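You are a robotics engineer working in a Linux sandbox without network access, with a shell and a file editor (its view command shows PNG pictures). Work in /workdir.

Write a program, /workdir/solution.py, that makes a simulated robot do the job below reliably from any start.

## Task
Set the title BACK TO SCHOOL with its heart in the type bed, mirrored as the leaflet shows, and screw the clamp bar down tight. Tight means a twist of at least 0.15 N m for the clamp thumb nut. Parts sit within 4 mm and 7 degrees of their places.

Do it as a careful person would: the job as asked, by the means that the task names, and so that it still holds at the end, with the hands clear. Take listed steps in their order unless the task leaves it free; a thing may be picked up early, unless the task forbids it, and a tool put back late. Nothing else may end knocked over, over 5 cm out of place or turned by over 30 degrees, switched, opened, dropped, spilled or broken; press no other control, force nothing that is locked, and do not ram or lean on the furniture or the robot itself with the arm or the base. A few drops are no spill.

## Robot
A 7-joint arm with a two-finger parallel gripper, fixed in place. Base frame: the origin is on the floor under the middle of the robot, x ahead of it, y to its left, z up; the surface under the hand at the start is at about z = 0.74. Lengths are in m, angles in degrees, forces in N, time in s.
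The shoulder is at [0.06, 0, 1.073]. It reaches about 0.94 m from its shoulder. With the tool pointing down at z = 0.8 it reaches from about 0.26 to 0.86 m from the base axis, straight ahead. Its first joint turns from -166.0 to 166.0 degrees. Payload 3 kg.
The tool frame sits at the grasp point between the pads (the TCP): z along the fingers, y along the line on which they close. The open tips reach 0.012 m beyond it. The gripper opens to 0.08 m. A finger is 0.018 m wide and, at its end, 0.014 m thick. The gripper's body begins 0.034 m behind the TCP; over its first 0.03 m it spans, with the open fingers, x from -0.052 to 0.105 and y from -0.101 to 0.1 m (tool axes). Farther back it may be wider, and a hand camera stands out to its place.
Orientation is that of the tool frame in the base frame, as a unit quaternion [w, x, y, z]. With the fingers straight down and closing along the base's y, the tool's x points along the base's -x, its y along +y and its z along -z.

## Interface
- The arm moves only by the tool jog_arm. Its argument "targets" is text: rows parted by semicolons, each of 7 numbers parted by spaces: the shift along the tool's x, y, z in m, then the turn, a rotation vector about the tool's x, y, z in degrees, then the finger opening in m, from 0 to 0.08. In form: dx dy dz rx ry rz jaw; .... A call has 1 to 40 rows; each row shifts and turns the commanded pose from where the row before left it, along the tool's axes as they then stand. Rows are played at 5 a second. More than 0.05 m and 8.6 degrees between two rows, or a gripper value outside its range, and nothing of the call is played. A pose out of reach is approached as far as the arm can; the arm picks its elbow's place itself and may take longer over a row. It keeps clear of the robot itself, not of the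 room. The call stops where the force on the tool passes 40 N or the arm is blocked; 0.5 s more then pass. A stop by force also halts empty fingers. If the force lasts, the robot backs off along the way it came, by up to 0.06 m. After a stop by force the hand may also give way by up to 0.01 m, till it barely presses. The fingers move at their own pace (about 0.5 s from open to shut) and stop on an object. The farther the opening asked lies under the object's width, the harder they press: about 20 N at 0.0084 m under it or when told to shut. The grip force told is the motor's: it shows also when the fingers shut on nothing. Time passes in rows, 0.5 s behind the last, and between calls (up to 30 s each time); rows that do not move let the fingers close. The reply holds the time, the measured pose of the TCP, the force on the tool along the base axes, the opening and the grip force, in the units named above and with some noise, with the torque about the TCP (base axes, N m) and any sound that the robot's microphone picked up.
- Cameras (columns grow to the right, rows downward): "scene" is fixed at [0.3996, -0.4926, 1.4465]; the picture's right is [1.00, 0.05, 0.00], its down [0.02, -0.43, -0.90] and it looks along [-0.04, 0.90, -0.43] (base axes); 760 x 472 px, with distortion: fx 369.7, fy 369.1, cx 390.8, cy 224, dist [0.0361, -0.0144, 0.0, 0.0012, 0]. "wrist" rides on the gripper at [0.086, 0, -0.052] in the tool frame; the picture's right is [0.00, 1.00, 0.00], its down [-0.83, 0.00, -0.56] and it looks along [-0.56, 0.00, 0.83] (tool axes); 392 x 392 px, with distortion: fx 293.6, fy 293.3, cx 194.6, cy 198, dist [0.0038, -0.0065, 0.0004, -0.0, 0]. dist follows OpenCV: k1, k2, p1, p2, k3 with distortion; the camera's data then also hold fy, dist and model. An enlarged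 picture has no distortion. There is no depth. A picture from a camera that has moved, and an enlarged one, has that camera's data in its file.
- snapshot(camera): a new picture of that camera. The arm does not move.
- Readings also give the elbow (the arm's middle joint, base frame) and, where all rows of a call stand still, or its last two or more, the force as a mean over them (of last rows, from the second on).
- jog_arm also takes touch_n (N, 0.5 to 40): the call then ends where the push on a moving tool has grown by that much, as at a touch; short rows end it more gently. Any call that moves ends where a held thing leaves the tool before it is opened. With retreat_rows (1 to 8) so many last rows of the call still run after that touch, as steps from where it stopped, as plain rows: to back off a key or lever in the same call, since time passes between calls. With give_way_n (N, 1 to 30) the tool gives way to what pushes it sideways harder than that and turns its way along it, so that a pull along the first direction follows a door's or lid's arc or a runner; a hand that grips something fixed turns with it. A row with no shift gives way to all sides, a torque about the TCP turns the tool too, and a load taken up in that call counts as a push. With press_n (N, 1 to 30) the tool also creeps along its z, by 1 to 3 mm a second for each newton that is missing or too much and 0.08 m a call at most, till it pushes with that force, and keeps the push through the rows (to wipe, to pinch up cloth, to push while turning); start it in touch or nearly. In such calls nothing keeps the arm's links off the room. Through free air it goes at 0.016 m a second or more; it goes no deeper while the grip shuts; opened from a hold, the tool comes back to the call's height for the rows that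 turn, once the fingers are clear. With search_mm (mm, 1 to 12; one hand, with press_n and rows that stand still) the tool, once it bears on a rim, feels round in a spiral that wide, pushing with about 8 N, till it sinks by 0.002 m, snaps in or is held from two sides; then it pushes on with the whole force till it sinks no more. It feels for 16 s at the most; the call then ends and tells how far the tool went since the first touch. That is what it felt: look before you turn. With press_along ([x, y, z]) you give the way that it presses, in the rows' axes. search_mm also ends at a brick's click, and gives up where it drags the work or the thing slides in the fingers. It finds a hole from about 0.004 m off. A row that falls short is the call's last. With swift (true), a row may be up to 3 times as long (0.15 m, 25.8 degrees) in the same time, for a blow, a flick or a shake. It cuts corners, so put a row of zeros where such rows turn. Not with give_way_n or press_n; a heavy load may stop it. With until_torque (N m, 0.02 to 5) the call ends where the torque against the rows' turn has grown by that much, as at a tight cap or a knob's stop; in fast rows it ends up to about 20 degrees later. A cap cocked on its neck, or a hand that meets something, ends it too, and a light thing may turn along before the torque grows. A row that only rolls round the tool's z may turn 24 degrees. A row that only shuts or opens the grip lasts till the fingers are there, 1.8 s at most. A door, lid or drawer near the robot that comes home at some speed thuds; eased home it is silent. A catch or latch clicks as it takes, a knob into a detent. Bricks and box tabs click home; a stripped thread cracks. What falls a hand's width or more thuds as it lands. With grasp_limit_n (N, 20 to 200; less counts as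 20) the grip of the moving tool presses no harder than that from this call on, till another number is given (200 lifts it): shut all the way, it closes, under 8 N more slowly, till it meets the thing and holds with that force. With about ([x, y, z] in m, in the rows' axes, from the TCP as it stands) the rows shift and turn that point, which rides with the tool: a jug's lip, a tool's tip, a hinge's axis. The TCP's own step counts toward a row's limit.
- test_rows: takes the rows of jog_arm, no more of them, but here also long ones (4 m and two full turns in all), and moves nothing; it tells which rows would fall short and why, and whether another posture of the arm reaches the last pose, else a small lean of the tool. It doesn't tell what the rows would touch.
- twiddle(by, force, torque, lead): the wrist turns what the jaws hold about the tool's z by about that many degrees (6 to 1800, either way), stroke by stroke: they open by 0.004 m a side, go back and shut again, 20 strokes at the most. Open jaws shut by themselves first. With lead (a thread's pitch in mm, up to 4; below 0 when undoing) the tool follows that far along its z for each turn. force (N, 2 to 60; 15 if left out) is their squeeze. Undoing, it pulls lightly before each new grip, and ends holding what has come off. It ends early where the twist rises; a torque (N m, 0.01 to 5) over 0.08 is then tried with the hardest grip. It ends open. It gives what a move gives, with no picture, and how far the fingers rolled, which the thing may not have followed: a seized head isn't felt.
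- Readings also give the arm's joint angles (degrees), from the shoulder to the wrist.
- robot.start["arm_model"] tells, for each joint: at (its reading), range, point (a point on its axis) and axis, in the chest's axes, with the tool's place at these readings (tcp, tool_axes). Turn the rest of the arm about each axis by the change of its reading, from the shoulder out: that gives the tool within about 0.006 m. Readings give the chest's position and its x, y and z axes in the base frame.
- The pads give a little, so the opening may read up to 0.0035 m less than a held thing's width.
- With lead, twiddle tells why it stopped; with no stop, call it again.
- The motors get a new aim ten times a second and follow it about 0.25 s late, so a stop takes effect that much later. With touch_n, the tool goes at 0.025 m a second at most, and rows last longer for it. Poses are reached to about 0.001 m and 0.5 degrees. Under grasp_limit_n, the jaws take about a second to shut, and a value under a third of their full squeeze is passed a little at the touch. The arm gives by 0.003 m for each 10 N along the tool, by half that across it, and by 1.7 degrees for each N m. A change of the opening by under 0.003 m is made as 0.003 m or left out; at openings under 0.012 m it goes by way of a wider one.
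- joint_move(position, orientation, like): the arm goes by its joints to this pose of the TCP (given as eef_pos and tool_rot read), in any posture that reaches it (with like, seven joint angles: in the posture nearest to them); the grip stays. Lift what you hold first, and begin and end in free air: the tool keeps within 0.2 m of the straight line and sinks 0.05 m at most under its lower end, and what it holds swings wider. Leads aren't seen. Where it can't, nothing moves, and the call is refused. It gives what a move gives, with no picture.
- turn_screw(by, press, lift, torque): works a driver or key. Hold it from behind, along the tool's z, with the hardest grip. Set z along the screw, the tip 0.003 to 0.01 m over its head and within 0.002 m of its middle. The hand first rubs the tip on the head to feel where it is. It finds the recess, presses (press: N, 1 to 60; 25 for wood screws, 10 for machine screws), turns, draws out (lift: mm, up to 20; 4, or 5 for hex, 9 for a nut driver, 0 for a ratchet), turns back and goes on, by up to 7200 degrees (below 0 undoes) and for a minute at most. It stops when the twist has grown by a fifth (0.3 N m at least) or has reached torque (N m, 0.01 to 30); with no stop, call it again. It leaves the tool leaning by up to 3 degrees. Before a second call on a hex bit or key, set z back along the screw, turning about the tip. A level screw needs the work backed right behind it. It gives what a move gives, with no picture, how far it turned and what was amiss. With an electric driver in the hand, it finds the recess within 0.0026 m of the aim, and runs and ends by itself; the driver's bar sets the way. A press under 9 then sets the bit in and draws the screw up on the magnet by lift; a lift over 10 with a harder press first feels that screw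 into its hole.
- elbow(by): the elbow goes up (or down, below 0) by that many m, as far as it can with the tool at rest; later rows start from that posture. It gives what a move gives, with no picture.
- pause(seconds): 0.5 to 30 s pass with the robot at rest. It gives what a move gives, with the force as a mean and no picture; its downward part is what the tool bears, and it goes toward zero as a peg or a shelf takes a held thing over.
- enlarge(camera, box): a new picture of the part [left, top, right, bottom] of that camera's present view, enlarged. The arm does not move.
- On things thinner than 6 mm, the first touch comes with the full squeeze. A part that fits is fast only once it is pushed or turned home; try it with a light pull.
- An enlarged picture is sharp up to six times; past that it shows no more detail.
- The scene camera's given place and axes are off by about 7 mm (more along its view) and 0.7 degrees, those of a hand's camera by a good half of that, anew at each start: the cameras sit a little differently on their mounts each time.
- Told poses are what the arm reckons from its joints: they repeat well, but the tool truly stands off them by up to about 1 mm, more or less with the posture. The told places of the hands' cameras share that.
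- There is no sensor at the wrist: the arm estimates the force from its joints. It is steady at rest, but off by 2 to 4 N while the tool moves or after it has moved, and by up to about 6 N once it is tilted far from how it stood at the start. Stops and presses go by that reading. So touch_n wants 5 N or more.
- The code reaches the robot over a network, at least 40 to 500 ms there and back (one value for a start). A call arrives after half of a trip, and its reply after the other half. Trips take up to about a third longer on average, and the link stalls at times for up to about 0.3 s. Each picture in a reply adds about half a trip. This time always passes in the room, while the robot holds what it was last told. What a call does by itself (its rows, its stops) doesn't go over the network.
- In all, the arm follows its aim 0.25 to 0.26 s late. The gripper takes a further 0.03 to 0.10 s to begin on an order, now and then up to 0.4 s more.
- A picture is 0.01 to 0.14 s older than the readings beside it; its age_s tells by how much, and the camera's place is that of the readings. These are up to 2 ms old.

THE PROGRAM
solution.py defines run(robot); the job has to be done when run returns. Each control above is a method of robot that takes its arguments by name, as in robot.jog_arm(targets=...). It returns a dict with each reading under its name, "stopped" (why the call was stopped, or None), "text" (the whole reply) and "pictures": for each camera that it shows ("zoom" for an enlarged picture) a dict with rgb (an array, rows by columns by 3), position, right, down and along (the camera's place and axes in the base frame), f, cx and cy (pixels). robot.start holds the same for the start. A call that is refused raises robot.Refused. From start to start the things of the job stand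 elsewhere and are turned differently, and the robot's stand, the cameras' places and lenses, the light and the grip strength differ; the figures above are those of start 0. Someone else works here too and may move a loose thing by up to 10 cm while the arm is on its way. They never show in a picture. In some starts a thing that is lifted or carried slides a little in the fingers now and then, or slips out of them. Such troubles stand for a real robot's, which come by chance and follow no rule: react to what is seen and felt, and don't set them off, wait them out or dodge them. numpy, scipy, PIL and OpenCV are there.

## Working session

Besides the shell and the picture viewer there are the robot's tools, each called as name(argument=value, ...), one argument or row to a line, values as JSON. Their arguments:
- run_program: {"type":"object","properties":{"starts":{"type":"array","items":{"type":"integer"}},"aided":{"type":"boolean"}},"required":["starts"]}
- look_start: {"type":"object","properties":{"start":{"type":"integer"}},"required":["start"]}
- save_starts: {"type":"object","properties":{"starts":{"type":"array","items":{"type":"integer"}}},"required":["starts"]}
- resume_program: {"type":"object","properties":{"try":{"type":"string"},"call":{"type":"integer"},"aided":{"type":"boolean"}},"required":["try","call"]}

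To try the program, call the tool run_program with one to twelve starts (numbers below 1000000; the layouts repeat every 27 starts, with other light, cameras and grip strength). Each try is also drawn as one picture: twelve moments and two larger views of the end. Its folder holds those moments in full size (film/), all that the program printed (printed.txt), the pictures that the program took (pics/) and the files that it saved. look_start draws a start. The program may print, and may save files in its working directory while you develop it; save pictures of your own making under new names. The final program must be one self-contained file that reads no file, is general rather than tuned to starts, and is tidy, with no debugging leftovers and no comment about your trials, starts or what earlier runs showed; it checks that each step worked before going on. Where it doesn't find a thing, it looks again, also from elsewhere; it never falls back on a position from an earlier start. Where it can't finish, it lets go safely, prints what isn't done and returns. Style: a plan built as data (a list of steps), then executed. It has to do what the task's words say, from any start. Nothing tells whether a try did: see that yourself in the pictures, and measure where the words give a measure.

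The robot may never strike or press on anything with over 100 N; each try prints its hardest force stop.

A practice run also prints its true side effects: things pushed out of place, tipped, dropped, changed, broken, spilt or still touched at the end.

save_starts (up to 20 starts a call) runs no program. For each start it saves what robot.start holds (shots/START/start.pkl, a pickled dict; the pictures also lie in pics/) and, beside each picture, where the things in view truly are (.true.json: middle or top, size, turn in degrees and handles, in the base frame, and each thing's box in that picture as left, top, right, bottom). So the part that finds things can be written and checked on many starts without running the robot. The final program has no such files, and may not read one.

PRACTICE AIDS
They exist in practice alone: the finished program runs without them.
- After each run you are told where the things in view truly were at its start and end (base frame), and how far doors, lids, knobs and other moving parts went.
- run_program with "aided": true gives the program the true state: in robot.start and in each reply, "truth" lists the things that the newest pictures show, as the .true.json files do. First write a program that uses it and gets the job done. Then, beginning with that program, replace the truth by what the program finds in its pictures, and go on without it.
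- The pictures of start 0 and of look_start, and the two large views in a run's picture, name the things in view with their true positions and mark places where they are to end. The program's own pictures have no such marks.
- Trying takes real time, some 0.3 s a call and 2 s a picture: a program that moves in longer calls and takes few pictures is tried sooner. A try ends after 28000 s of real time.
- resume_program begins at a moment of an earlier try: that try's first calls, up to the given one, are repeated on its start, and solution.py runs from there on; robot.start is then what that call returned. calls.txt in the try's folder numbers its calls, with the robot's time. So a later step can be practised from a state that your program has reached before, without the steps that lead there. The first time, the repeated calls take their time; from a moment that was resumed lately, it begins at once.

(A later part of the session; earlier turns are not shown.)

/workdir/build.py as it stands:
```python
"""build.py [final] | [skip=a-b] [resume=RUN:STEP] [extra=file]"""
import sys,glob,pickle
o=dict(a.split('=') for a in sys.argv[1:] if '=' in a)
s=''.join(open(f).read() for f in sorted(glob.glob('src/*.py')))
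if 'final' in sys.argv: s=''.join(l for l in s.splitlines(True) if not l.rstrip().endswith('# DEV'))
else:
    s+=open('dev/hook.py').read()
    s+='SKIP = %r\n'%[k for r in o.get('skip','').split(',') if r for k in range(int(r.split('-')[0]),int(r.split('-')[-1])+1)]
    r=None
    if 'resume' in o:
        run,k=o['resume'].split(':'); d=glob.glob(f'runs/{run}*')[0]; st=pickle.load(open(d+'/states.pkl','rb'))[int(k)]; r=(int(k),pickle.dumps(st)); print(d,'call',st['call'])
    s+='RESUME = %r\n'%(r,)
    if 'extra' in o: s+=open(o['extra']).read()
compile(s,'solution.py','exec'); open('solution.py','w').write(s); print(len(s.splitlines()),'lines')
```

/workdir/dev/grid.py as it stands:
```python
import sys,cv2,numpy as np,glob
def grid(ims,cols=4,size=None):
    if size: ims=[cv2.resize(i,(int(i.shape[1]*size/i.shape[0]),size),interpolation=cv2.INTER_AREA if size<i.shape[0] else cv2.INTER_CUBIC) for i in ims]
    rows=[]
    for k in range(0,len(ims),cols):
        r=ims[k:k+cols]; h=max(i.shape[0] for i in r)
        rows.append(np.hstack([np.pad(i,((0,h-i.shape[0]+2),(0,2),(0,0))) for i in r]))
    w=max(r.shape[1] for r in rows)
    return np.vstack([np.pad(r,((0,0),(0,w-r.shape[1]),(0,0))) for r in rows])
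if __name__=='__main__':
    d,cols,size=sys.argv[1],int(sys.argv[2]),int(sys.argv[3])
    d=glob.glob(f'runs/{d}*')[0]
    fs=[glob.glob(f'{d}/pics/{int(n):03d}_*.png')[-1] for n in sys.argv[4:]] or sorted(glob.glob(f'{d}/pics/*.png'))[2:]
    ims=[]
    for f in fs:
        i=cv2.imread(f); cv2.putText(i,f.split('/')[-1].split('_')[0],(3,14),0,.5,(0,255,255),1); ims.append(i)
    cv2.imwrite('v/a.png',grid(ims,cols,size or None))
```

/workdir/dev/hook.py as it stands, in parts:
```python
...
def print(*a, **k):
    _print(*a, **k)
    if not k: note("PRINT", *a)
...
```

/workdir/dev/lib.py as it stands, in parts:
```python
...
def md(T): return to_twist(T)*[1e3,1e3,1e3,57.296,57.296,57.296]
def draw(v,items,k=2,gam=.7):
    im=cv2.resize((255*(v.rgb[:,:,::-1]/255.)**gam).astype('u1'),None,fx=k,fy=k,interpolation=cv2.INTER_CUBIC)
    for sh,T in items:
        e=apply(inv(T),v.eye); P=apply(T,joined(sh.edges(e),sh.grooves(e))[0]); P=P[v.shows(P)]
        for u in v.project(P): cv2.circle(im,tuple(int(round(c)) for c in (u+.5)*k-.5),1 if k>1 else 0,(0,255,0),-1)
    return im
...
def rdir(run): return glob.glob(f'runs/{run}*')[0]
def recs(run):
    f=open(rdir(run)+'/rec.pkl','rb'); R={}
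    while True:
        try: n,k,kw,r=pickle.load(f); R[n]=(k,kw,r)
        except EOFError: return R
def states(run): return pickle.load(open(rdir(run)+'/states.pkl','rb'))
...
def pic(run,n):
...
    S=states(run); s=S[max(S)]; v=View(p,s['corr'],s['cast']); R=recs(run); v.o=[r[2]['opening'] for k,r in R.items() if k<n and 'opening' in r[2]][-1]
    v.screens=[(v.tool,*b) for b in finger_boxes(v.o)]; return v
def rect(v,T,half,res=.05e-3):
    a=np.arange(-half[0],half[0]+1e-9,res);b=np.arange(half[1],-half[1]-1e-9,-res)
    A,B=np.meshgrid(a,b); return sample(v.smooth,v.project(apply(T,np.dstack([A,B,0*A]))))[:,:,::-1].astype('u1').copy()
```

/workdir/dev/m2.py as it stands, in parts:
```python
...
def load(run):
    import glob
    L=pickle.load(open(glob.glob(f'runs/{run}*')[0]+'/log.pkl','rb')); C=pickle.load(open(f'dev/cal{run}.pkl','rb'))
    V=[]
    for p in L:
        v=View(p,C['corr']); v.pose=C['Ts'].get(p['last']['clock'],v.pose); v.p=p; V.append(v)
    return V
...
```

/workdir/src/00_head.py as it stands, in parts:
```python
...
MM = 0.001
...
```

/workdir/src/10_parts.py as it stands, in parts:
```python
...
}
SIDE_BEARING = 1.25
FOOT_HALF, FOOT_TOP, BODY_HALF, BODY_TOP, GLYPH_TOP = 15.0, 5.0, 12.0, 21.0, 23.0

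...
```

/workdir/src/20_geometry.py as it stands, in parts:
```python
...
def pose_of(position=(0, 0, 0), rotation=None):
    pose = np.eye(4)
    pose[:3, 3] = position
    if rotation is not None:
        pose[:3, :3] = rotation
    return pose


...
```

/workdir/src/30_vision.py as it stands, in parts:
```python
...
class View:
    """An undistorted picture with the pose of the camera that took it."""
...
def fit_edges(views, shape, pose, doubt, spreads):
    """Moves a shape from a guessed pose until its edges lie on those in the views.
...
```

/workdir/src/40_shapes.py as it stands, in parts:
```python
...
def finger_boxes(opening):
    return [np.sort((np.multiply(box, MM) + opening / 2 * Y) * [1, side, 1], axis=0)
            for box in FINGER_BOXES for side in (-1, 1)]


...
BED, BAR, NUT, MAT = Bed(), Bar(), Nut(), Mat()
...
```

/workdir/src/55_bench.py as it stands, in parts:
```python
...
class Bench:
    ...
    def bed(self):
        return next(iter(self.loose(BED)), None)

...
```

```bash
cd /workdir && cat src/60_looking.py src/70_handling.py src/80_job.py src/90_plan.py
```

```text
# --------------------------------------------------------------------------------------
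# Looking for things
# --------------------------------------------------------------------------------------


class Looker:
    """Takes the hand camera around the bench and keeps track of what it finds."""

    def __init__(self, robot):
        self.robot, self.arm = robot, Arm(robot)
        self.bench = None
        self.held, self.grip = None, None  # what the fingers hold, and the tool's pose in its frame
        self.surveys = 0

    def way_to(self, goal, *beyond):
        """The lowest route to a pose that is clear and within reach, with the poses beyond it; or None."""
        others = self.bench.fixtures() + self.bench.boxes([self.held])

        def clear(tool):
            load = self.held.shape.at(tool @ inv(self.grip)) if self.held else []
            fingers = [(tool, *box) for box in finger_boxes(self.arm.opening)]
            return box_gaps(fingers + HAND.at(tool) + load, others).min() > 0.012

        for height in TABLE + np.array([0.08, 0.13, 0.2, 0.3]):
            route = self.arm.route(goal, height)
            if all(clear(between(a, b, share)) for a, b in zip(route, route[1:-1]) for share in (0.25, 0.5, 0.75, 1)):
                return route if self.arm.reaches(route + list(beyond)) else None
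        return None

    def go(self, *goals, **options):
        stopped = self.arm.move(*goals, **{"step": 0.025 if self.held else 0.04, "rest": 2, **options})
        if stopped:
            raise Setback(f"the arm was stopped ({stopped})")

    def travel(self, *choices):
        """Goes to the first of these poses that there is a way to."""
        for goal in filter(within_reach, choices):
            route = self.way_to(goal)
            if route:
                return self.go(*route)
        raise Setback("the hand finds no clear way")

    def face(self, target, distance, yaw, slant):
        self.travel(*(viewpoint(target, distance, yaw + swivel, slant + more)
                      for swivel in (0, wrap(bearing(target) - yaw)) for more in (0, 8, 16, 24)))

    def calibrate(self):
        """Finds how the hand camera sits on its mount from where it sees the fingertips."""
        self.arm.set_jaw(0.05)
        opening = self.arm.opening
        views = [self.arm.look(apply(self.arm.pose, [0, side * (opening / 2 + 0.008), -0.002]), 0.023)
                 for side in (-1, 1)]
        for view in views:
            view.pose, view.screens = CAMERA_MOUNT, []
        guesses = [pose_of(np.multiply(shift, MM)) for shift in itertools.product(range(-9, 10, 4), repeat=3)]
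        pose, support = best_fit(views, Fingers(opening), guesses, (4, 4, 4, 0.4, 0.4, 0.4), (2, 1.2, 0.7, 0.4, 0.2, 0.1))
        note("calib", md(pose), support)  # DEV
        if support < 0.65:
            self.go(shifted(self.arm.aim, [0.03, 0, 0.03]))
            raise Setback("the fingertips do not stand out in the hand camera's picture")
        self.arm.correction = inv(pose @ CAMERA_MOUNT) @ CAMERA_MOUNT

    def locate_mat(self):
        height, width = self.robot.start["pictures"]["scene"]["rgb"].shape[:2]
        mat = find_mat(View(self.robot.enlarge(camera="scene", box=[0, 0, width, height])["pictures"]["zoom"]))
        if mat is None:
            self.go(shifted(self.arm.aim, 0.08 * Z))
            raise Setback("the cutting mat is not in sight")
        self.bench = Bench(mat)
        views = []
        for x in sorted((-0.22, 0.22), key=lambda x: norm(apply(mat, x * X) - self.arm.pose[:3, 3])):
            self.face(apply(mat, [x, -0.08, 0]), 0.42, heading(mat[:3, 1]), 12)
            views.append(self.arm.look())
        mat, support = fit_edges(views, MAT, mat, (20, 20, 0.01, 0.001, 0.001, 3), (20, 12, 6, 3, 1.5))
        note("mat", md(inv(self.bench.mat) @ mat), support)  # DEV
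        if support < 0.5:
            raise Setback("the hand camera does not find the mat's edges")
        self.bench.mat = mat
        self.arm.cast += np.median(np.concatenate([view.warmth[view.teal] for view in views])) + 0.04

    def survey(self):
        """Looks over the whole work area, each time from somewhat different places."""
        bench = self.bench
        bench.things = [thing for thing in bench.things if thing.placed or thing in (self.held, bench.bed)]
        aside = 0.04 * np.sin(2.0 * self.surveys)
        self.surveys += 1
        side = np.sign(apply(inv(bench.mat), self.arm.pose[:3, 3])[0])
        views = []
        for x, y in ((1, -0.27), (0, -0.27), (-1, -0.27), (-1, 0.02), (0, 0.02), (1, 0.02)):
            target = apply(bench.mat, [0.3 * side * x + aside, y + aside / 2, 0])
            self.face(target, 0.38, heading(bench.mat[:3, 1]) + 500 * aside, 10 + 10 * (y > 0))
            views.append(self.glance())
        for shape in (BED, BAR):
            self.find_steel(shape, views)

    def find_steel(self, shape, views):
        """Looks for the bed or the bar anywhere in these views."""
        bench = self.bench
        known = [thing for thing in bench.things if thing.shape is shape]
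        if any(thing.placed or thing is self.held for thing in known):
            return
        skip = bench.fixtures() + (BED.at(bench.bed.pose, 3 * MM) if shape is BAR and bench.bed else [])
        fits = [fit_steel(views, shape, guess, (4, 2.5, 1.5, 1, 1), (-4, 0, 4), (np.eye(4), HALF_TURN))
                for guess in steel_places(views, shape, bench.mat, skip)]
        best = max(fits, key=lambda fit: fit.match, default=None)
        note("steel", shape.name, [round(f.match, 2) for f in fits], best)  # DEV
        if best and best.match > 0.45:
            if shape is BED and known:
                bench.move_bed(best.pose)
            else:
                bench.things = [thing for thing in bench.things if thing not in known] + [best]

    def look(self, points=None, margin=0.0):
        view = self.arm.look(points, margin)
        return view.behind(self.held.shape.at(view.tool @ inv(self.grip), 2 * MM)) if self.held else view

    def glance(self):
        """Takes in the whole view: forgets small things that have gone and names new ones."""
        bench, view = self.bench, self.look()
        warm = view.red | view.wood | view.brass
        for thing in list(bench.things):
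            if thing.placed or thing is self.held or thing.shape in (BED, BAR, CHIP):
                continue
            plain = view.shows(thing.corners).all() and view.behind(bench.boxes([thing])).shows(thing.middle)[0]
            if plain and warm[view.outline(thing.boxes)].mean() < 0.25:
                note("gone", thing)  # DEV
                bench.things.remove(thing)
        rim = [(bench.mat, ends[0] - 4 * MM, ends[1] + 4 * MM) for ends, _, _ in box_edges(*MAT.boxes[0])]
        for mask, least in ((view.red, 12), (view.brass, 80), (view.wood & ~view.outline(rim), 60)):
            for blob in blobs(mask & ~view.outline(view.screens), 4):
                fresh = ~view.outline(bench.boxes([self.held, bench.bed, *bench.loose(CHIP)], 4 * MM))
                seed = view.onto_plane(blob.mean(0), (TABLE + 0.018) * Z)
                area = len(blob) / (view.scale(seed) * MM) ** 2
                around = seed + box_corners([-0.02, -0.02, -0.008], [0.02, 0.02, 0.008])
                if (area > least and fresh[blob[:, 1], blob[:, 0]].mean() > 0.5 and bench.in_work_area(seed)
                        and view.shows(around).all() and view.behind(bench.fixtures()).shows(seed)[0]
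                        and view.scale(seed) > 500 and unit(view.eye - seed)[2] > 0.5):
                    near = np.argwhere(warm & fresh)[:, ::-1]
                    near = near[norm(near - blob.mean(0), axis=1) < 0.022 * view.scale(seed)]
                    ground = bench.floor(view.onto_plane(near.mean(0), bench.floor(seed) + 0.01 * Z))
                    small = mask is not view.red and mask is not view.brass and area < 300
                    self.add(Thing(CHIP, pose_of(ground)) if small else self.identify(ground))
        return view

    def identify(self, ground):
        view = self.look(ground + 0.012 * Z, 0.034)
        over = view.outline(LUMP.at(pose_of(ground)))
        if view.brass[over].sum() > 80 * (view.scale(ground) * MM) ** 2 > 2 * view.red[over].sum():
            thing = recognise_nut(view, ground)
        else:
            thing = recognise_block(view, ground, BLOCKS.values())
        note("identify", thing)  # DEV
        return thing if thing.match > FAIR_MATCH else Thing(LUMP, pose_of(ground), 0.0, legible=False)

    def add(self, new):
        """Enters a thing in place of what was thought to stand there."""
        same = [thing for thing in self.bench.things if thing.shape not in (BED, BAR) and thing is not self.held
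                and norm((thing.middle - new.middle)[:2]) < 0.014]
        if not any(thing.placed for thing in same) and not (same and new.shape is CHIP):
            self.bench.things = [thing for thing in self.bench.things if thing not in same] + [new]

    def examine(self, thing):
        """Measures a thing from close by; tells whether it is still there."""
        wide = self.glance()
        if thing not in self.bench.things:
            return False
        if thing.shape is BAR:
            seen = fit_steel([wide], BAR, thing.pose, (3, 2, 1, 0.5, 0.3), (-4, 0, 4))
        else:
            view, ground = self.look(thing.middle, 0.03), self.bench.floor(thing.middle)
            if thing.shape is NUT:
                seen = max(fit_nut(view, thing.pose), recognise_nut(view, ground), key=lambda fit: fit.match)
            else:
                seen = polish(view, fit_block(view, thing.shape, thing.pose))
                if seen.match < GOOD_MATCH or not thing.legible:
                    seen = max(seen, recognise_block(view, ground, BLOCKS.values()), key=lambda fit: fit.match)
                seen = reread(view, seen)
        note("examine", seen, md(inv(thing.pose) @ seen.pose))  # DEV
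        if seen.match < FAIR_MATCH:
            self.bench.things.remove(thing)
            return False
        thing.shape, thing.pose, thing.legible = seen.shape, seen.pose, seen.legible
        return True

    def find(self, shape):
        """The nearest loose thing that is, or may be, of this shape; looks further afield until there is one."""
        def candidates():
            sure = [thing for thing in self.bench.loose(shape) if thing.legible]
            unread = [thing for thing in self.bench.things if isinstance(thing.shape, Block) and not thing.legible]
            return sure or (self.bench.loose(shape) or unread) * isinstance(shape, Block)

        for search in (self.look_around, self.visit_lumps, self.survey, self.visit_lumps):
            if not candidates():
                search()
        if not candidates():
            raise Setback(f"the {shape.name} is nowhere to be seen")
        return min(candidates(), key=lambda thing: norm(thing.middle - self.bench.bed.middle))

    def look_around(self):
        """Looks down, from higher up, on the place under the hand."""
        below = self.bench.floor(self.arm.pose[:3, 3])
        self.face(below, 0.33, bearing(below), 12)
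        self.find_steel(BAR, [self.glance()])

    def visit_lumps(self):
        for lump in self.bench.loose(LUMP):
            self.face(lump.middle, 0.2, bearing(lump.middle) + 50, 25)
            self.bench.things.remove(lump)
            self.glance()


# --------------------------------------------------------------------------------------
# Picking things up and bringing them to the bed
# --------------------------------------------------------------------------------------


def backed_off(tool, distance):
    return tool @ pose_of(-distance * Z)


class Handler(Looker):
    """Takes hold of parts in a way that lets them go to their place."""

    def plan_grasp(self, thing, ready_grips):
        for grasp in itertools.islice(self.bench.grasps(thing, ready_grips, self.arm.pose), 12):
            route = self.way_to(backed_off(grasp.tool, 0.06), grasp.tool)
            if route:
                note("grasp", grasp.ready, md(inv(grasp.part) @ grasp.tool)[:3], grasp.tool[2, :3], grasp.opening, stretch(grasp.tool))  # DEV
                return grasp, route
        raise Setback(f"there is no room or reach to take the {thing.shape.name}")

    def fetch(self, shape, ready_grips):
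        """Takes a part of this shape in one of these grips, standing it somewhere handier first if need be."""
        for _ in range(8):
            thing = self.find(shape)
            rough, route = self.plan_grasp(thing, ready_grips * thing.legible)
            self.go(*route, jaw=JAW_LOOKING)
            if not self.examine(thing) or (thing.legible and thing.shape is not shape):
                continue
            grasp, route = self.plan_grasp(thing, ready_grips * thing.legible)
            if norm(to_twist(inv(rough.tool) @ grasp.tool)[3:]) > np.radians(12):
                self.go(*route)
            self.pick(thing, grasp)
            if grasp.ready:
                return
            self.set_down()
        raise Setback(f"the {shape.name} could not be brought into the hand")

    def pick(self, thing, grasp):
        self.go(backed_off(grasp.tool, 0.025), jaw=grasp.opening)
        self.arm.move(backed_off(grasp.tool, 3 * MM), grasp.tool, step=3 * MM, touch_n=8)
        short = to_twist(inv(self.arm.pose) @ grasp.tool)[2]
        if short > 2 * MM:
            self.go(backed_off(grasp.tool, 0.06))
            raise Setback(f"the fingers met something on the way to the {thing.shape.name}")
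        self.arm.set_jaw(0)
        note("shut", self.arm.opening, grasp.pinch.width, self.arm.reading["grip_force"], md(inv(grasp.tool) @ self.arm.pose))  # DEV
        if self.arm.opening < grasp.pinch.width - (4.5 if thing.legible else 10) * MM:
            self.arm.set_jaw(grasp.opening)
            self.go(backed_off(grasp.tool, 0.06))
            raise Setback(f"the fingers shut beside the {thing.shape.name}")
        part = inv(self.arm.pose) @ grasp.part
        centre, axis = apply(part, grasp.pinch.centre), part[:3, :3] @ grasp.pinch.axis
        if self.arm.opening < grasp.pinch.width + 0.5 * MM:
            part = pose_of(centre * [1, 0, 1], swing(axis, np.sign(axis[1]) * Y)) @ shifted(part, -centre)
        self.held, self.grip = thing, inv(part)
        self.go(shifted(backed_off(self.arm.aim, 0.01), 0.025 * Z), step=0.01)

    def release(self, gap):
        """Opens the fingers by so much on each side and draws them back."""
        thing, self.held = self.held, None
        thing.pose = self.arm.pose @ inv(self.grip)
        self.arm.set_jaw(self.arm.opening + 2 * gap)
        self.go(backed_off(self.arm.aim, 0.02), step=5 * MM)
        self.go(backed_off(self.arm.aim, 0.035))
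        return thing

    def set_down(self):
        """Stands the held thing on a free spot."""
        places = self.bench.resting_places(self.held, self.grip, self.arm.opening + 0.012, self.arm.pose)
        for tool in itertools.islice(places, 12):
            route = self.way_to(shifted(tool, 0.015 * Z), tool)
            if route:
                note("set down", md(tool)[:3], tool[2, :3])  # DEV
                self.go(*route)
                self.arm.move(shifted(tool, -4 * MM * Z), step=1.5 * MM, touch_n=6)
                note("down", md(inv(tool) @ self.arm.pose), self.arm.reading["stopped"], self.arm.reading["ft_force"])  # DEV
                thing = self.release(6 * MM)
                if thing.pose[2, 2] > 0.7:
                    upright = swing(thing.pose[:3, 2], Z) @ thing.pose[:3, :3]
                    thing.pose = thing.shape.resting(upright, self.bench.floor(thing.middle))
                return
        raise Setback(f"there is no free spot for the {self.held.shape.name}")

    def recover(self):
        """Empties the hand after a setback and lifts it clear."""
        if self.bench is None:
            return
        if self.arm.pose[2, 3] < TABLE + 0.075:
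            self.arm.move(backed_off(self.arm.aim, 0.035), step=6 * MM)
        if self.held and self.arm.opening < 6 * MM:
            self.bench.things.remove(self.held)
            self.held = None
            self.arm.set_jaw(JAW_LOOKING)
            self.look_around()
        elif self.held:
            self.set_down()

    def ready_grips(self, place, offset, choices):
        """Of the grips (cost, yaw) at this offset, those in which the hand reaches a place in the bed."""
        grips = [(cost, pose_of(np.multiply(offset, MM), pointing_down(yaw))) for cost, yaw in choices]
        return [(cost, grip) for cost, grip in grips if abs(wrist_roll(self.bench.bed.pose @ place @ grip)) < 145]

    def measure_bed(self):
        """Fits the bed anew from where the hand is; tells whether it still stood where it was thought to."""
        bench, bed = self.bench, self.bench.bed
        view = self.look().behind(bench.boxes([bed, self.held], 1.5 * MM))
        pose, support = fit_edges([view], BED, bed.pose, (3, 3, 2, 0.05, 0.05, 1), (1.5, 0.9, 0.5, 0.3, 0.2))
        note("bed", md(inv(bed.pose) @ pose), support)  # DEV
        if support > 0.55:
            bench.move_bed(pose)
            return True
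        self.study_bed()
        return False

    def study_bed(self):
        """Finds the bed again from higher up, and measures how it lies from its long side."""
        bench = self.bench
        if bench.bed is None:
            self.survey()
        if bench.bed is None:
            raise Setback("the type bed is nowhere to be seen")
        for distance in (0.38, 0.24):
            outward = bearing(bench.bed.middle) + 20
            self.face(bench.bed.middle, distance, outward + wrap(heading(bench.bed.pose[:3, 1]) - outward, 180), 25)
            view = self.glance()
            if distance > 0.3:
                self.find_steel(BED, [view])
        view = view.behind(bench.boxes([bench.bed, self.held], 1.5 * MM))
        ways = (np.eye(4), HALF_TURN)[:1 if any(thing.placed for thing in bench.things) else 2]
        seen = fit_steel([view], BED, bench.bed.pose, (2, 1.2, 0.7, 0.4, 0.3, 0.3), (-2, 0, 2), ways)
        note("study", seen, md(inv(bench.bed.pose) @ seen.pose))  # DEV
        if seen.match < 0.55:
            self.survey()
            raise Setback("the type bed is not where it was")
        bench.move_bed(seen.pose)

    def measure_grip(self):
        """Sees how the held part really sits between the fingers."""
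        shape = self.held.shape
        part = self.arm.pose @ inv(self.grip)
        view = self.arm.look(None if shape is BAR else apply(part, shape.middle), 0.026)
        guesses = [view.tool @ pose_of([x, 0, z], turn(Y, pitch)) @ inv(self.grip)
                   for x, z, pitch in ((0, 0, 0), (0, 4 * MM, 0), (3 * MM, 0, 0), (-3 * MM, 0, 0), (0, 0, 8), (0, 0, -8))]
        pose, support = best_fit([view], shape, guesses, (4, 1, 4, 1, 6, 1), (1.5, 0.9, 0.5, 0.3, 0.2, 0.12))
        note("in hand", md(self.grip @ inv(view.tool) @ pose), support, self.arm.opening)  # DEV
        if support < 0.55:
            raise Setback(f"the {shape.name} has shifted in the fingers")
        self.grip = inv(pose) @ view.tool

    def tool_for(self, place, rise=0.0):
        """The tool pose that puts the held part so many mm over a place in the bed."""
        return self.bench.bed.pose @ shifted(place, rise * MM * Z) @ self.grip

    def held_in_bed(self, tool=None):
        return inv(self.bench.bed.pose) @ (self.arm.pose if tool is None else tool) @ inv(self.grip)

    def bring(self, place, rise):
        """Carries the held part to over its place, and measures both from there."""
        for _ in range(3):
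            self.travel(self.tool_for(place, rise))
            if self.measure_bed():
                return self.measure_grip()
        raise Setback("the bed cannot be made out from above it")

    def line_up(self, place, rise, points, tolerance):
        """Stops so many mm over a place, these points of the part (mm) being within a tolerance (x, y) of theirs."""
        def miss(tool):
            off = apply(inv(place) @ self.held_in_bed(tool), np.multiply(points, MM)) / MM - points
            return np.abs(off[:, :2] / tolerance).max()

        self.go(self.tool_for(place, rise), step=5 * MM, touch_n=8)
        if not self.arm.settle(self.tool_for(place, rise), miss):
            raise Setback("the arm does not come to rest in line")


# --------------------------------------------------------------------------------------
# The steps of the job
# --------------------------------------------------------------------------------------

ROWS = {"long": ("B", "A", "C", "K", "heart", "T", "O"), "short": ("S", "C", "H", "O", "O", "L")}


class Typesetter(Handler):
    def __init__(self, robot):
        super().__init__(robot)
        self.set = {}  # (pocket, place in its row): the block that stands there

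    def slot(self, pocket, index):
        """A block's pose in the bed. Mirrored, a row runs from the pocket's right end to the left."""
        middle, half = np.multiply(POCKETS[pocket], MM)
        widths = [BLOCKS[name].width for name in ROWS[pocket]]
        right = half
        if index:
            neighbour = self.set[pocket, index - 1]
            right = (inv(self.bench.bed.pose) @ neighbour.pose)[0, 3] - widths[index - 1] / 2
        x = (right - half) / 2 if index == len(widths) - 1 else right - widths[index] / 2
        return pose_of([x, middle, POCKET_FLOOR * MM])

    def set_block(self, pocket, index):
        block, last = BLOCKS[ROWS[pocket][index]], index == len(ROWS[pocket]) - 1
        half = block.width / 2 / MM
        place = self.slot(pocket, index)
        entry = place if last else shifted(place, -2.5 * MM * X)
        self.fetch(block, self.ready_grips(place, (half - 10.8, 0, 20), ((0, 0), (0.6, 180))))
        self.bring(entry, 30)
        if self.bench.room(self.tool_for(place, 0.5), 2 * BODY_HALF * MM + 3 * MM, [self.held]) < 0:
            raise Setback(f"held like this, the {block.name} leaves the fingers no room in the bed")
        for aside in (0, 0.45, -0.45, 0.9, -0.9):
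            target = shifted(entry, aside * MM * Y)
            self.line_up(target, 7.5, [(-half, 0, 0), (half, 0, 0)], (0.6 if last else 1.2, 0.22))
            self.arm.move(self.tool_for(target, 0.7), step=1.2 * MM, touch_n=6, free=False)
            note("insert", md(inv(target) @ self.held_in_bed()), self.arm.reading["stopped"], self.arm.reading["ft_force"])  # DEV
            if not self.arm.reading["stopped"] and self.held_in_bed()[2, 3] < (POCKET_FLOOR + 2) * MM:
                break
        else:
            raise Setback(f"the {block.name} does not go into its pocket")
        if not last:
            self.arm.move(self.tool_for(shifted(place, [0.3 * MM, aside * MM, 0]), 0.7), step=MM, free=False)
            note("slide", md(inv(place) @ self.held_in_bed()), self.arm.reading["ft_force"])  # DEV
        thing = self.release(2.2 * MM)
        view = self.look(thing.middle, 0.03).behind(self.bench.boxes([thing, self.bench.bed]) + BED.at(self.bench.bed.pose, -MM))
        seen = fit_block(view, block, self.bench.bed.pose @ place)
        note("placed", md(inv(self.bench.bed.pose @ place) @ seen.pose), seen.match)  # DEV
        thing.pose, thing.placed = seen.pose, True
        self.set[pocket, index] = thing


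@dataclass
class Step:
    title: str
    action: object
    arguments: tuple = ()


PLAN = [
    Step("calibrate the hand camera", Typesetter.calibrate),
    Step("find the cutting mat", Typesetter.locate_mat),
    Step("find the parts", Typesetter.survey),
    Step("measure the type bed", Typesetter.study_bed),
    *(Step(f"set {name} in the {pocket} pocket", Typesetter.set_block, (pocket, index))
      for pocket, names in ROWS.items() for index, name in enumerate(names)),
]
TRIES = 6


def attempt(job, title, action, *arguments):
    try:
        action(job, *arguments)
        return True
    except (Setback, job.robot.Refused) as trouble:
        print(f"{title}: {trouble}")
        return False


def run(robot):
    robot = dev_robot(robot)  # DEV
    job = Typesetter(robot)
    for number, step in enumerate(PLAN):
        if dev_step(job, number, step): continue  # DEV
        for _ in range(TRIES):
            if attempt(job, step.title, step.action, *step.arguments):
                break
            attempt(job, "empty the hand", Typesetter.recover)
        else:
            print("Not done:", "; ".join(step.title for step in PLAN[number:]))
            return
    dev_step(job, len(PLAN), None)  # DEV
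    print("The title is set and clamped.")
```

```bash
cd /workdir && cat runs/012_start2/notes.txt | head -70; cut -c1-100 runs/012_start2/calls.txt | head -40; ls runs/012_start2/pics | head -50; cat dev/t6.py
```

```text
#1 ===== 0 calibrate the hand camera robot 0s real 0s
#4 calib [-5.66 -3.5   3.76  0.26  0.09  0.44] 0.8439
#4 ===== 1 find the cutting mat robot 1s real 4s
#11 mat [-14.6  -15.3   -0.    -0.    -0.    -0.29] 0.8764
#11 ===== 2 find the parts robot 11s real 10s
#15 identify O@[ 624.  -230.2  756.4] yaw -52.2 tilt 0.7 m 0.90
#19 identify C@[376.3 228.9 752.7] yaw -48.0 tilt 0.4 m 0.87
#20 identify A@[ 493.8 -153.8  754.8] yaw -119.3 tilt 16.1 m 0.88
#24 identify E@[554.2 381.9 758.1] yaw -89.4 tilt 1.4 m 0.85
#25 identify O@[434.3 387.6 753.2] yaw 164.4 tilt 0.4 m 0.88
#26 identify N@[620.5 381.4 756.1] yaw -90.2 tilt 1.4 m 0.81
#30 identify L@[707.1 272.2 757.7] yaw 117.1 tilt 0.2 m 0.88
#31 identify nut@[727.4 146.8 753.3] yaw -89.9 tilt 0.6 m 0.87
#35 identify K@[488.3 134.5 755.1] yaw 112.9 tilt 13.4 m 0.90
#36 identify O@[490.2 179.3 757.9] yaw -41.5 tilt 14.9 m 0.91
#37 identify B@[740.5 -51.9 757. ] yaw 58.1 tilt 0.6 m 0.89
#38 identify nut@[751.6  93.9 745. ] yaw -89.9 tilt 4.0 m 0.87
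#42 identify T@[ 512.  -342.7  756.9] yaw -24.2 tilt 12.9 m 0.86
#43 identify S@[ 651.6 -171.7  758.5] yaw -93.6 tilt 0.1 m 0.90
#44 identify H@[ 669.7 -252.5  759. ] yaw -96.8 tilt 0.7 m 0.90
#45 identify heart@[ 667.6 -301.   759.8] yaw 163.1 tilt 0.1 m 0.90
#46 identify C@[ 718.9 -176.3  757.2] yaw -98.0 tilt 0.3 m 0.90
#46 steel bed [0.83, 0.63, 0.63] bed@[574.9  51.8 760.8] yaw -90.0 tilt 0.6 m 0.83
#46 steel bar [0.78, 0.67, 0.67] bar@[672.6  53.5 750.3] yaw 90.0 tilt 1.5 m 0.78
#46 ===== 3 measure the type bed robot 43s real 59s
#49 steel bed [0.8, 0.64, 0.61] bed@[576.1  52.1 759.5] yaw -89.7 tilt 0.4 m 0.80
#52 study bed@[576.   51.6 760.8] yaw -89.7 tilt 0.3 m 0.83 [ 0.44 -0.16  1.32  0.08  0.17  0.03]
#52 ===== 4 set B in the long pocket robot 69s real 74s
1 0.1 s snapshot
2 1.6 s jog_arm
3 1.8 s enlarge
4 2.0 s enlarge
5 4.5 s enlarge
6 4.7 s test_rows
7 7.4 s jog_arm
8 7.5 s enlarge
9 7.8 s test_rows
10 11.6 s jog_arm
11 11.8 s enlarge
12 12.1 s test_rows
13 14.7 s jog_arm
14 14.8 s enlarge
15 15.1 s enlarge
16 16.0 s test_rows
17 19.0 s jog_arm
18 19.2 s enlarge
19 19.4 s enlarge
20 20.4 s enlarge
21 21.3 s test_rows
22 24.4 s jog_arm
23 24.5 s enlarge
24 24.7 s enlarge
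25 25.9 s enlarge
26 26.9 s enlarge
27 28.1 s test_rows
28 31.2 s jog_arm
29 31.3 s enlarge
30 31.5 s enlarge
31 32.5 s enlarge
32 33.0 s test_rows
33 36.5 s jog_arm
34 36.6 s enlarge
35 36.8 s enlarge
36 37.9 s enlarge
37 38.9 s enlarge
38 39.9 s enlarge
39 40.5 s test_rows
40 43.9 s jog_arm
000_scene.json
000_scene.png
000_wrist.json
000_wrist.png
001_wrist.json
001_wrist.png
003_zoom.json
003_zoom.png
004_zoom.json
004_zoom.png
005_zoom.json
005_zoom.png
009_zoom.json
009_zoom.png
012_zoom.json
012_zoom.png
016_zoom.json
016_zoom.png
017_zoom.json
017_zoom.png
020_zoom.json
020_zoom.png
021_zoom.json
021_zoom.png
022_zoom.json
022_zoom.png
026_zoom.json
026_zoom.png
027_zoom.json
027_zoom.png
028_zoom.json
028_zoom.png
030_zoom.json
030_zoom.png
034_zoom.json
034_zoom.png
035_zoom.json
035_zoom.png
036_zoom.json
036_zoom.png
040_zoom.json
040_zoom.png
041_zoom.json
041_zoom.png
042_zoom.json
042_zoom.png
043_zoom.json
043_zoom.png
044_zoom.json
044_zoom.png
exec(open('dev/lib.py').read())
ims=[]
for n,nm,c in((24,'E',[.545,.3815]),(26,'N',[.620,.3814])):
    v=pic('012',n); best=None
    class B(Block):
        def glyph_edges(s,e): return along_lines([],1)
    T,s=best_fit([v],B(nm),[pose_of([c[0]+dx,c[1],.746],turn(Z,-90)) for dx in np.arange(-2,9,2)*MM],(4,4,.1,.1,.1,.1),(1.5,.8,.4,.3)); print(md(T),s,apply(inv(T),v.eye))
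    im=rect(v,T@pose_of([0,0,.023]),(.013,.014),.04e-3)
    for k in range(-12,13,2): cv2.line(im,(325+k*25,0),(325+k*25,700),(255,255,0) if k else (255,0,0),1); cv2.line(im,(0,350+k*25),(650,350+k*25),(255,255,0) if k else (255,0,0),1)
    ims.append(im)
cv2.imwrite('v/a.png',grid(ims,2))
```

```bash
cd /workdir && python3 - <<'E'
s=open('dev/lib.py').read()
old=s[s.index('def pic(run,n):'):s.index('def rect(')]
new='''def picfile(run,n):
    R=recs(run); ks=[k for k,r in R.items() if r[0]=='enlarge']; fs=sorted(glob.glob(rdir(run)+'/pics/*_zoom.json'),key=lambda f:int(f.split('/')[-1].split('_')[0]))
    return fs[len(fs)-len(ks)+ks.index(n)][:-5]
def pic(run,n):
    f=picfile(run,n); p=json.load(open(f+'.json')); p['rgb']=cv2.imread(f+'.png')[:,:,::-1]
    S=states(run); s=S[max(S)]; v=View(p,s['corr'],s['cast']); R=recs(run); v.o=[r[2]['opening'] for k,r in R.items() if k<n and 'opening' in r[2]][-1]
    v.screens=[(v.tool,*b) for b in finger_boxes(v.o)]; return v
'''
open('dev/lib.py','w').write(s.replace(old,new))
E
python3 dev/t6.py
```

```text
[554.56 381.91 745.99   0.06   0.02 -89.92] 0.8429364045263054 [ 0.03 -0.24  0.37]
[619.33 382.02 746.     0.03  -0.04 -89.97] 0.8262125355138187 [ 0.03 -0.3   0.37]
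```

View /workdir/v/a.png

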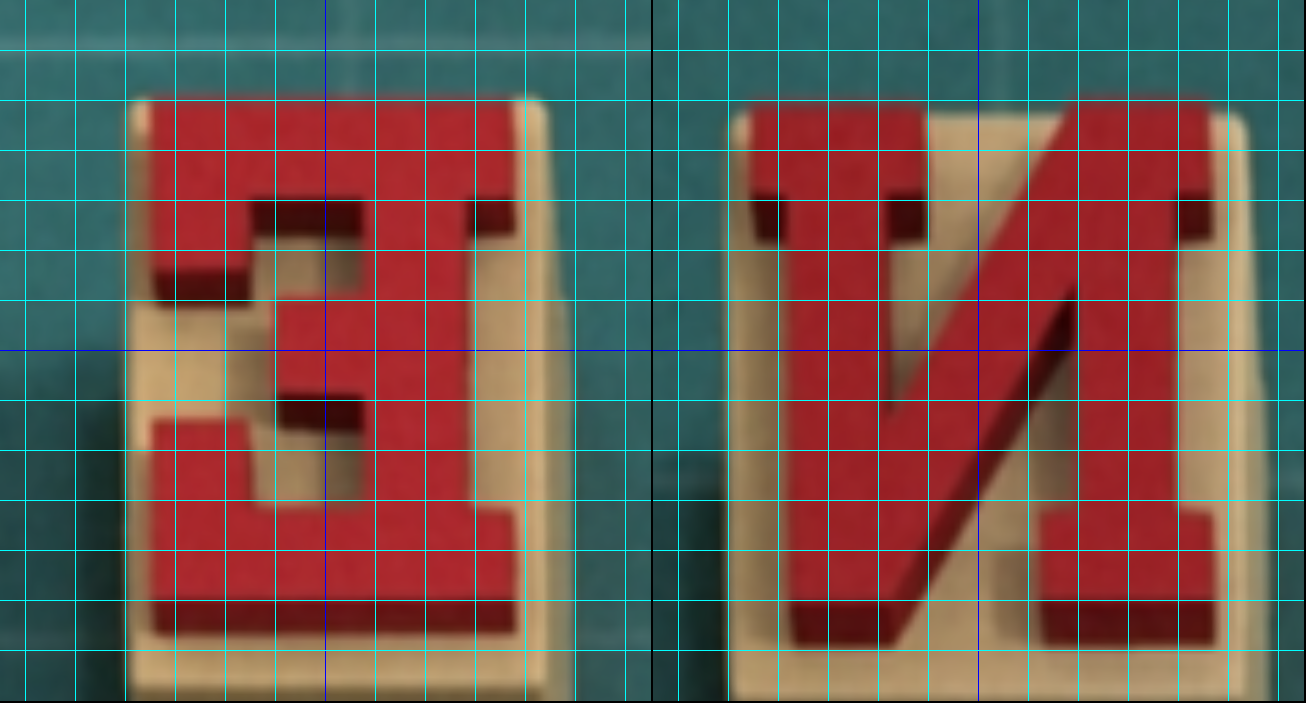

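```bash
cd /workdir && python3 - <<'E'
s=open('src/10_parts.py').read()
a=s.index('    "E": '); b=s.index('}\nSIDE_BEARING')
s=s[:a]+'''    "E": "73,100 -72,100 -72,31 -33,31 -33,62 12,62 12,20 -23,20 -23,-19 12,-19 12,-62 -33,-62 -33,-29 "
         "-72,-29 -72,-100 73,-100 73,-62 54,-62 54,62 73,62",
    "N": "93,100 35,100 -36,-26 -36,62 -23,62 -23,100 -92,100 -92,62 -77,62 -77,-100 -35,-100 36,26 36,-62 "
         "23,-62 23,-100 93,-100 93,-62 77,-62 77,62 93,62",
'''+s[b:]
open('src/10_parts.py','w').write(s)
E
python3 build.py skip=7-16
```

```text
1627 lines
```

run_program(
  starts=[2],
  aided=true,
)

```text
start 2: the program ran to its end; ended at 159 s after 115 calls; force stops 0; side effects: none; picture: runs/013_start2/film.png
truly, at the start (base frame, m): steel type bed middle [0.575, 0.05, 0.761], turned -90.0 degrees; letter b type block middle [0.74, -0.054, 0.758], turned 58.0 degrees; letter a type block middle [0.492, -0.155, 0.756], turned -120.0 degrees; letter c type block middle [0.719, -0.178, 0.758], turned -98.0 degrees; letter k type block middle [0.489, 0.133, 0.755], turned 113.0 degrees; heart type block middle [0.668, -0.303, 0.758], turned 163.0 degrees; letter t type block middle [0.511, -0.344, 0.755], turned -24.0 degrees; letter o type block middle [0.435, 0.386, 0.752], turned 164.0 degrees; letter s type block middle [0.652, -0.173, 0.758], turned -94.0 degrees; letter c type block middle [0.377, 0.228, 0.752], turned -48.0 degrees; letter h type block middle [0.67, -0.254, 0.758], turned -97.0 degrees; letter o type block middle [0.491, 0.179, 0.755], turned 138.0 degrees; letter o type block middle [0.624, -0.232, 0.758], turned 127.0 degrees; letter l type block middle [0.707, 0.27, 0.758], turned 117.0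 degrees; black clamp bar middle [0.67, 0.05, 0.759], turned -90.0 degrees; clamp thumb nut middle [0.728, 0.143, 0.751], turned -115.0 degrees
truly, at the end (base frame, m): steel type bed middle [0.575, 0.05, 0.761], turned -90.0 degrees; letter b type block middle [0.596, -0.01, 0.769], turned -90.0 degrees; letter a type block middle [0.596, 0.009, 0.769], turned -91.0 degrees; letter c type block middle [0.719, -0.178, 0.758], turned -98.0 degrees; letter k type block middle [0.489, 0.133, 0.755], turned 113.0 degrees; heart type block middle [0.668, -0.303, 0.758], turned 163.0 degrees; letter t type block middle [0.511, -0.344, 0.755], turned -24.0 degrees; letter o type block middle [0.435, 0.386, 0.752], turned 164.0 degrees; letter s type block middle [0.652, -0.173, 0.758], turned -94.0 degrees; letter c type block middle [0.596, 0.029, 0.769], turned -90.0 degrees; letter h type block middle [0.67, -0.254, 0.758], turned -97.0 degrees; letter o type block middle [0.491, 0.179, 0.755], turned 138.0 degrees; letter o type block middle [0.624, -0.232, 0.758], turned 127.0 degrees; black clamp bar middle [0.67, 0.05, 0.759], turned -90.0 degrees; clamp thumb nut middle [0.728, 0.143, 0.751], turned -115.0 degrees; clamp thumb nut middle [0.748, 0.091, 0.751], turned -125.0 degrees
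The title is set and clamped.
```

```bash
cd /workdir && sed -n '/===== 3/,$p' runs/013_start2/notes.txt
```

```text
#46 ===== 3 measure the type bed robot 43s real 55s
#49 steel bed [0.81, 0.63, 0.66] bed@[576.1  52.2 759.2] yaw -89.8 tilt 0.3 m 0.81
#52 study bed@[575.9  51.4 761. ] yaw -89.6 tilt 0.5 m 0.82 [ 0.6  -0.29  1.8  -0.25  0.65  0.18]
#52 ===== 4 set B in the long pocket robot 68s real 69s
#53 grasp True [-2.55 -0.   20.  ] [ 0.   -0.01 -1.  ] 0.036 0.6007
#56 examine B@[740.5 -53.1 758.4] yaw 58.9 tilt 1.0 m 0.90 [-0.74 -0.5   1.69  0.43 -1.09  0.82]
#57 grasp True [-2.55  0.   20.  ] [-0.02 -0.   -1.  ] 0.036 0.6002
#60 shut 0.0233 0.024 25.2 [ 0.36 -0.38 -0.76  0.15 -0.02  0.08]
#64 bed [ 1.2  -0.06 -0.24  0.05  0.04 -0.04] 0.8281
#65 in hand [ 0.39  0.03 -0.35  0.13  0.11  0.03] 0.7219 0.0233
#66 settle 0 [ 0.06  0.35 -0.1   0.08  0.15 -0.1 ] 1.564
#67 settle 1 [ 0.06  0.35 -0.1   0.08  0.15 -0.1 ] 1.564
#68 settle 2 [ 0.06  0.15 -0.2   0.08  0.15 -0.1 ] 0.6525
#69 insert [-0.57  0.37  0.99 -0.08  0.15  0.1 ] None [-0.3, -0.4, -1.8]
#70 slide [-0.8   0.43  1.1  -0.16  0.23  0.1 ] [1.2, 1.5, -3.3]
#74 placed [-1.44  0.02  0.02  0.55 -1.22  0.91] 0.9327
#74 ===== 5 set A in the long pocket robot 102s real 92s
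#75 grasp True [-0.55 -0.   20.  ] [ 0.14  0.24 -0.96] 0.036 0.3468
#78 examine A@[ 494.  -153.6  756.3] yaw -119.1 tilt 16.2 m 0.89 [-0.59  0.24  1.97  0.38 -0.55  0.4 ]
#79 grasp True [-0.55  0.   20.  ] [ 0.13  0.25 -0.96] 0.036 0.3451
#82 shut 0.0233 0.024 24.5 [ 0.3  -0.41 -0.65  0.16  0.04 -0.13]
#86 bed [-0.24  0.08  0.12  0.01  0.02  0.06] 0.8246
#87 in hand [ 0.53 -0.12 -0.14 -0.4  -0.01 -0.48] 0.7326 0.0233
#88 settle 0 [-0.16  0.36 -0.2  -0.1  -0.13  0.23] 1.957
#89 settle 1 [-0.26  0.06  0.2  -0.1  -0.13  0.23] 0.6014
#90 insert [-0.05  0.13  1.1   0.1  -0.13 -0.23] None [0.5, -0.8, -1.0]
#91 slide [ 0.65  0.01  1.13  0.1  -0.13 -0.23] [-0.3, -0.1, -1.9]
#95 placed [ 0.33 -0.05 -0.51  0.64 -0.82 -0.82] 0.9271
#95 ===== 6 set C in the long pocket robot 131s real 114s
#96 grasp True [-2.05  0.   20.  ] [ 0.01  0.   -1.  ] 0.036 0.3199
#99 examine C@[377.6 230.1 752.7] yaw -48.0 tilt 0.5 m 0.86 [ 0.13  1.58  0.55  0.06 -0.75  0.08]
#100 grasp True [-2.05 -0.   20.  ] [-0.01  0.   -1.  ] 0.036 0.3208
#103 shut 0.0233 0.024 25.3 [ 0.37 -0.57  0.51  0.12 -0.03 -0.03]
#107 bed [-1.22  0.15  0.14  0.01 -0.   -0.07] 0.8008
#108 in hand [ 0.33  0.   -0.75 -0.02 -0.41 -0.01] 0.7597 0.0233
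#109 settle 0 [ 0.5  -0.06 -0.48  0.25  0.12 -0.15] 0.75
#110 insert [-0.16 -0.07  0.98 -0.17  0.04  0.15] None [-0.7, 0.2, 0.7]
#111 slide [-0.15  0.02  0.3  -0.17  0.04  0.15] [-0.7, -0.5, -0.9]
#115 placed [ 0.29  0.06 -0.55  0.44 -1.16  0.25] 0.9214
#115 ===== 17 None robot 158s real 133s
#115 PRINT The title is set and clamped.
```

View /workdir/runs/013_start2/film.png

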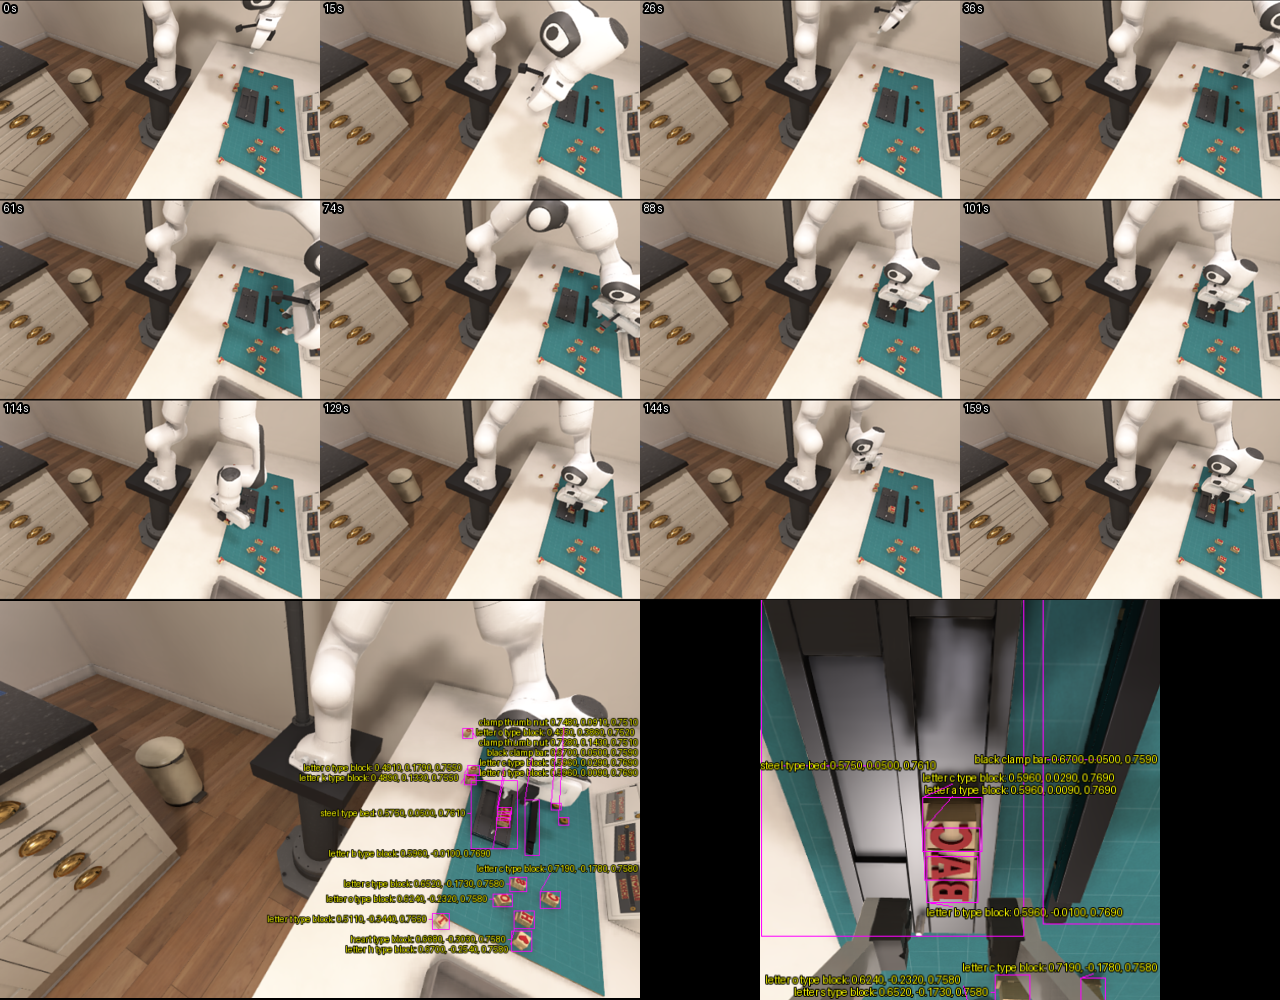

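```bash
cd /workdir && cat > dev/t7.py <<'E'
exec(open('dev/lib.py').read())
S=states('013'); bed=[t[1] for t in S[4]['things'] if t[0]=='bed'][0]
ims=[]
for n in (64,107):
    v=pic('013',n)
    for dx in (-2,0,2):
        T,s=fit_edges([v],BED,bed@pose_of([dx*MM,0,0]),(3,3,2,.05,.05,1),(1.5,.9,.5,.3,.2)); print(n,md(inv(bed)@T),s)
        T2,s=fit_edges([v],BED,bed@pose_of([dx*MM,0,0]),(3,3,2,1,1,1),(1.5,.9,.5,.3,.2)); print('    ',md(inv(bed)@T2),s)
    ims.append(draw(v,[(BED,T)],2))
cv2.imwrite('v/a.png',grid(ims,2))
E
python3 dev/t7.py
```

```text
64 [ 1.19 -0.08 -0.25  0.05  0.04 -0.02] 0.7475826519512107
     [ 1.    0.07  0.21  0.54  0.32 -0.09] 0.7507911308107413
64 [ 1.2  -0.08 -0.25  0.05  0.04 -0.02] 0.7479435504371802
     [ 1.01  0.07  0.21  0.53  0.32 -0.1 ] 0.7508542305978004
64 [ 1.2  -0.08 -0.26  0.05  0.04 -0.02] 0.7475191363663876
     [ 1.02  0.06  0.2   0.53  0.32 -0.1 ] 0.7509775438357688
107 [-0.21  0.16  0.05  0.05 -0.07 -0.04] 0.6844053555104598
     [-0.18  0.21  0.04  0.44 -0.19 -0.02] 0.6900269882923721
107 [-0.21  0.17  0.06  0.05 -0.06 -0.05] 0.6857010047028339
     [-0.18  0.21  0.04  0.44 -0.19 -0.02] 0.6888336767466462
107 [-0.2   0.16  0.04  0.04 -0.07 -0.04] 0.6860794346512245
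     [-0.18  0.2   0.04  0.44 -0.19 -0.02] 0.6903063291134
```

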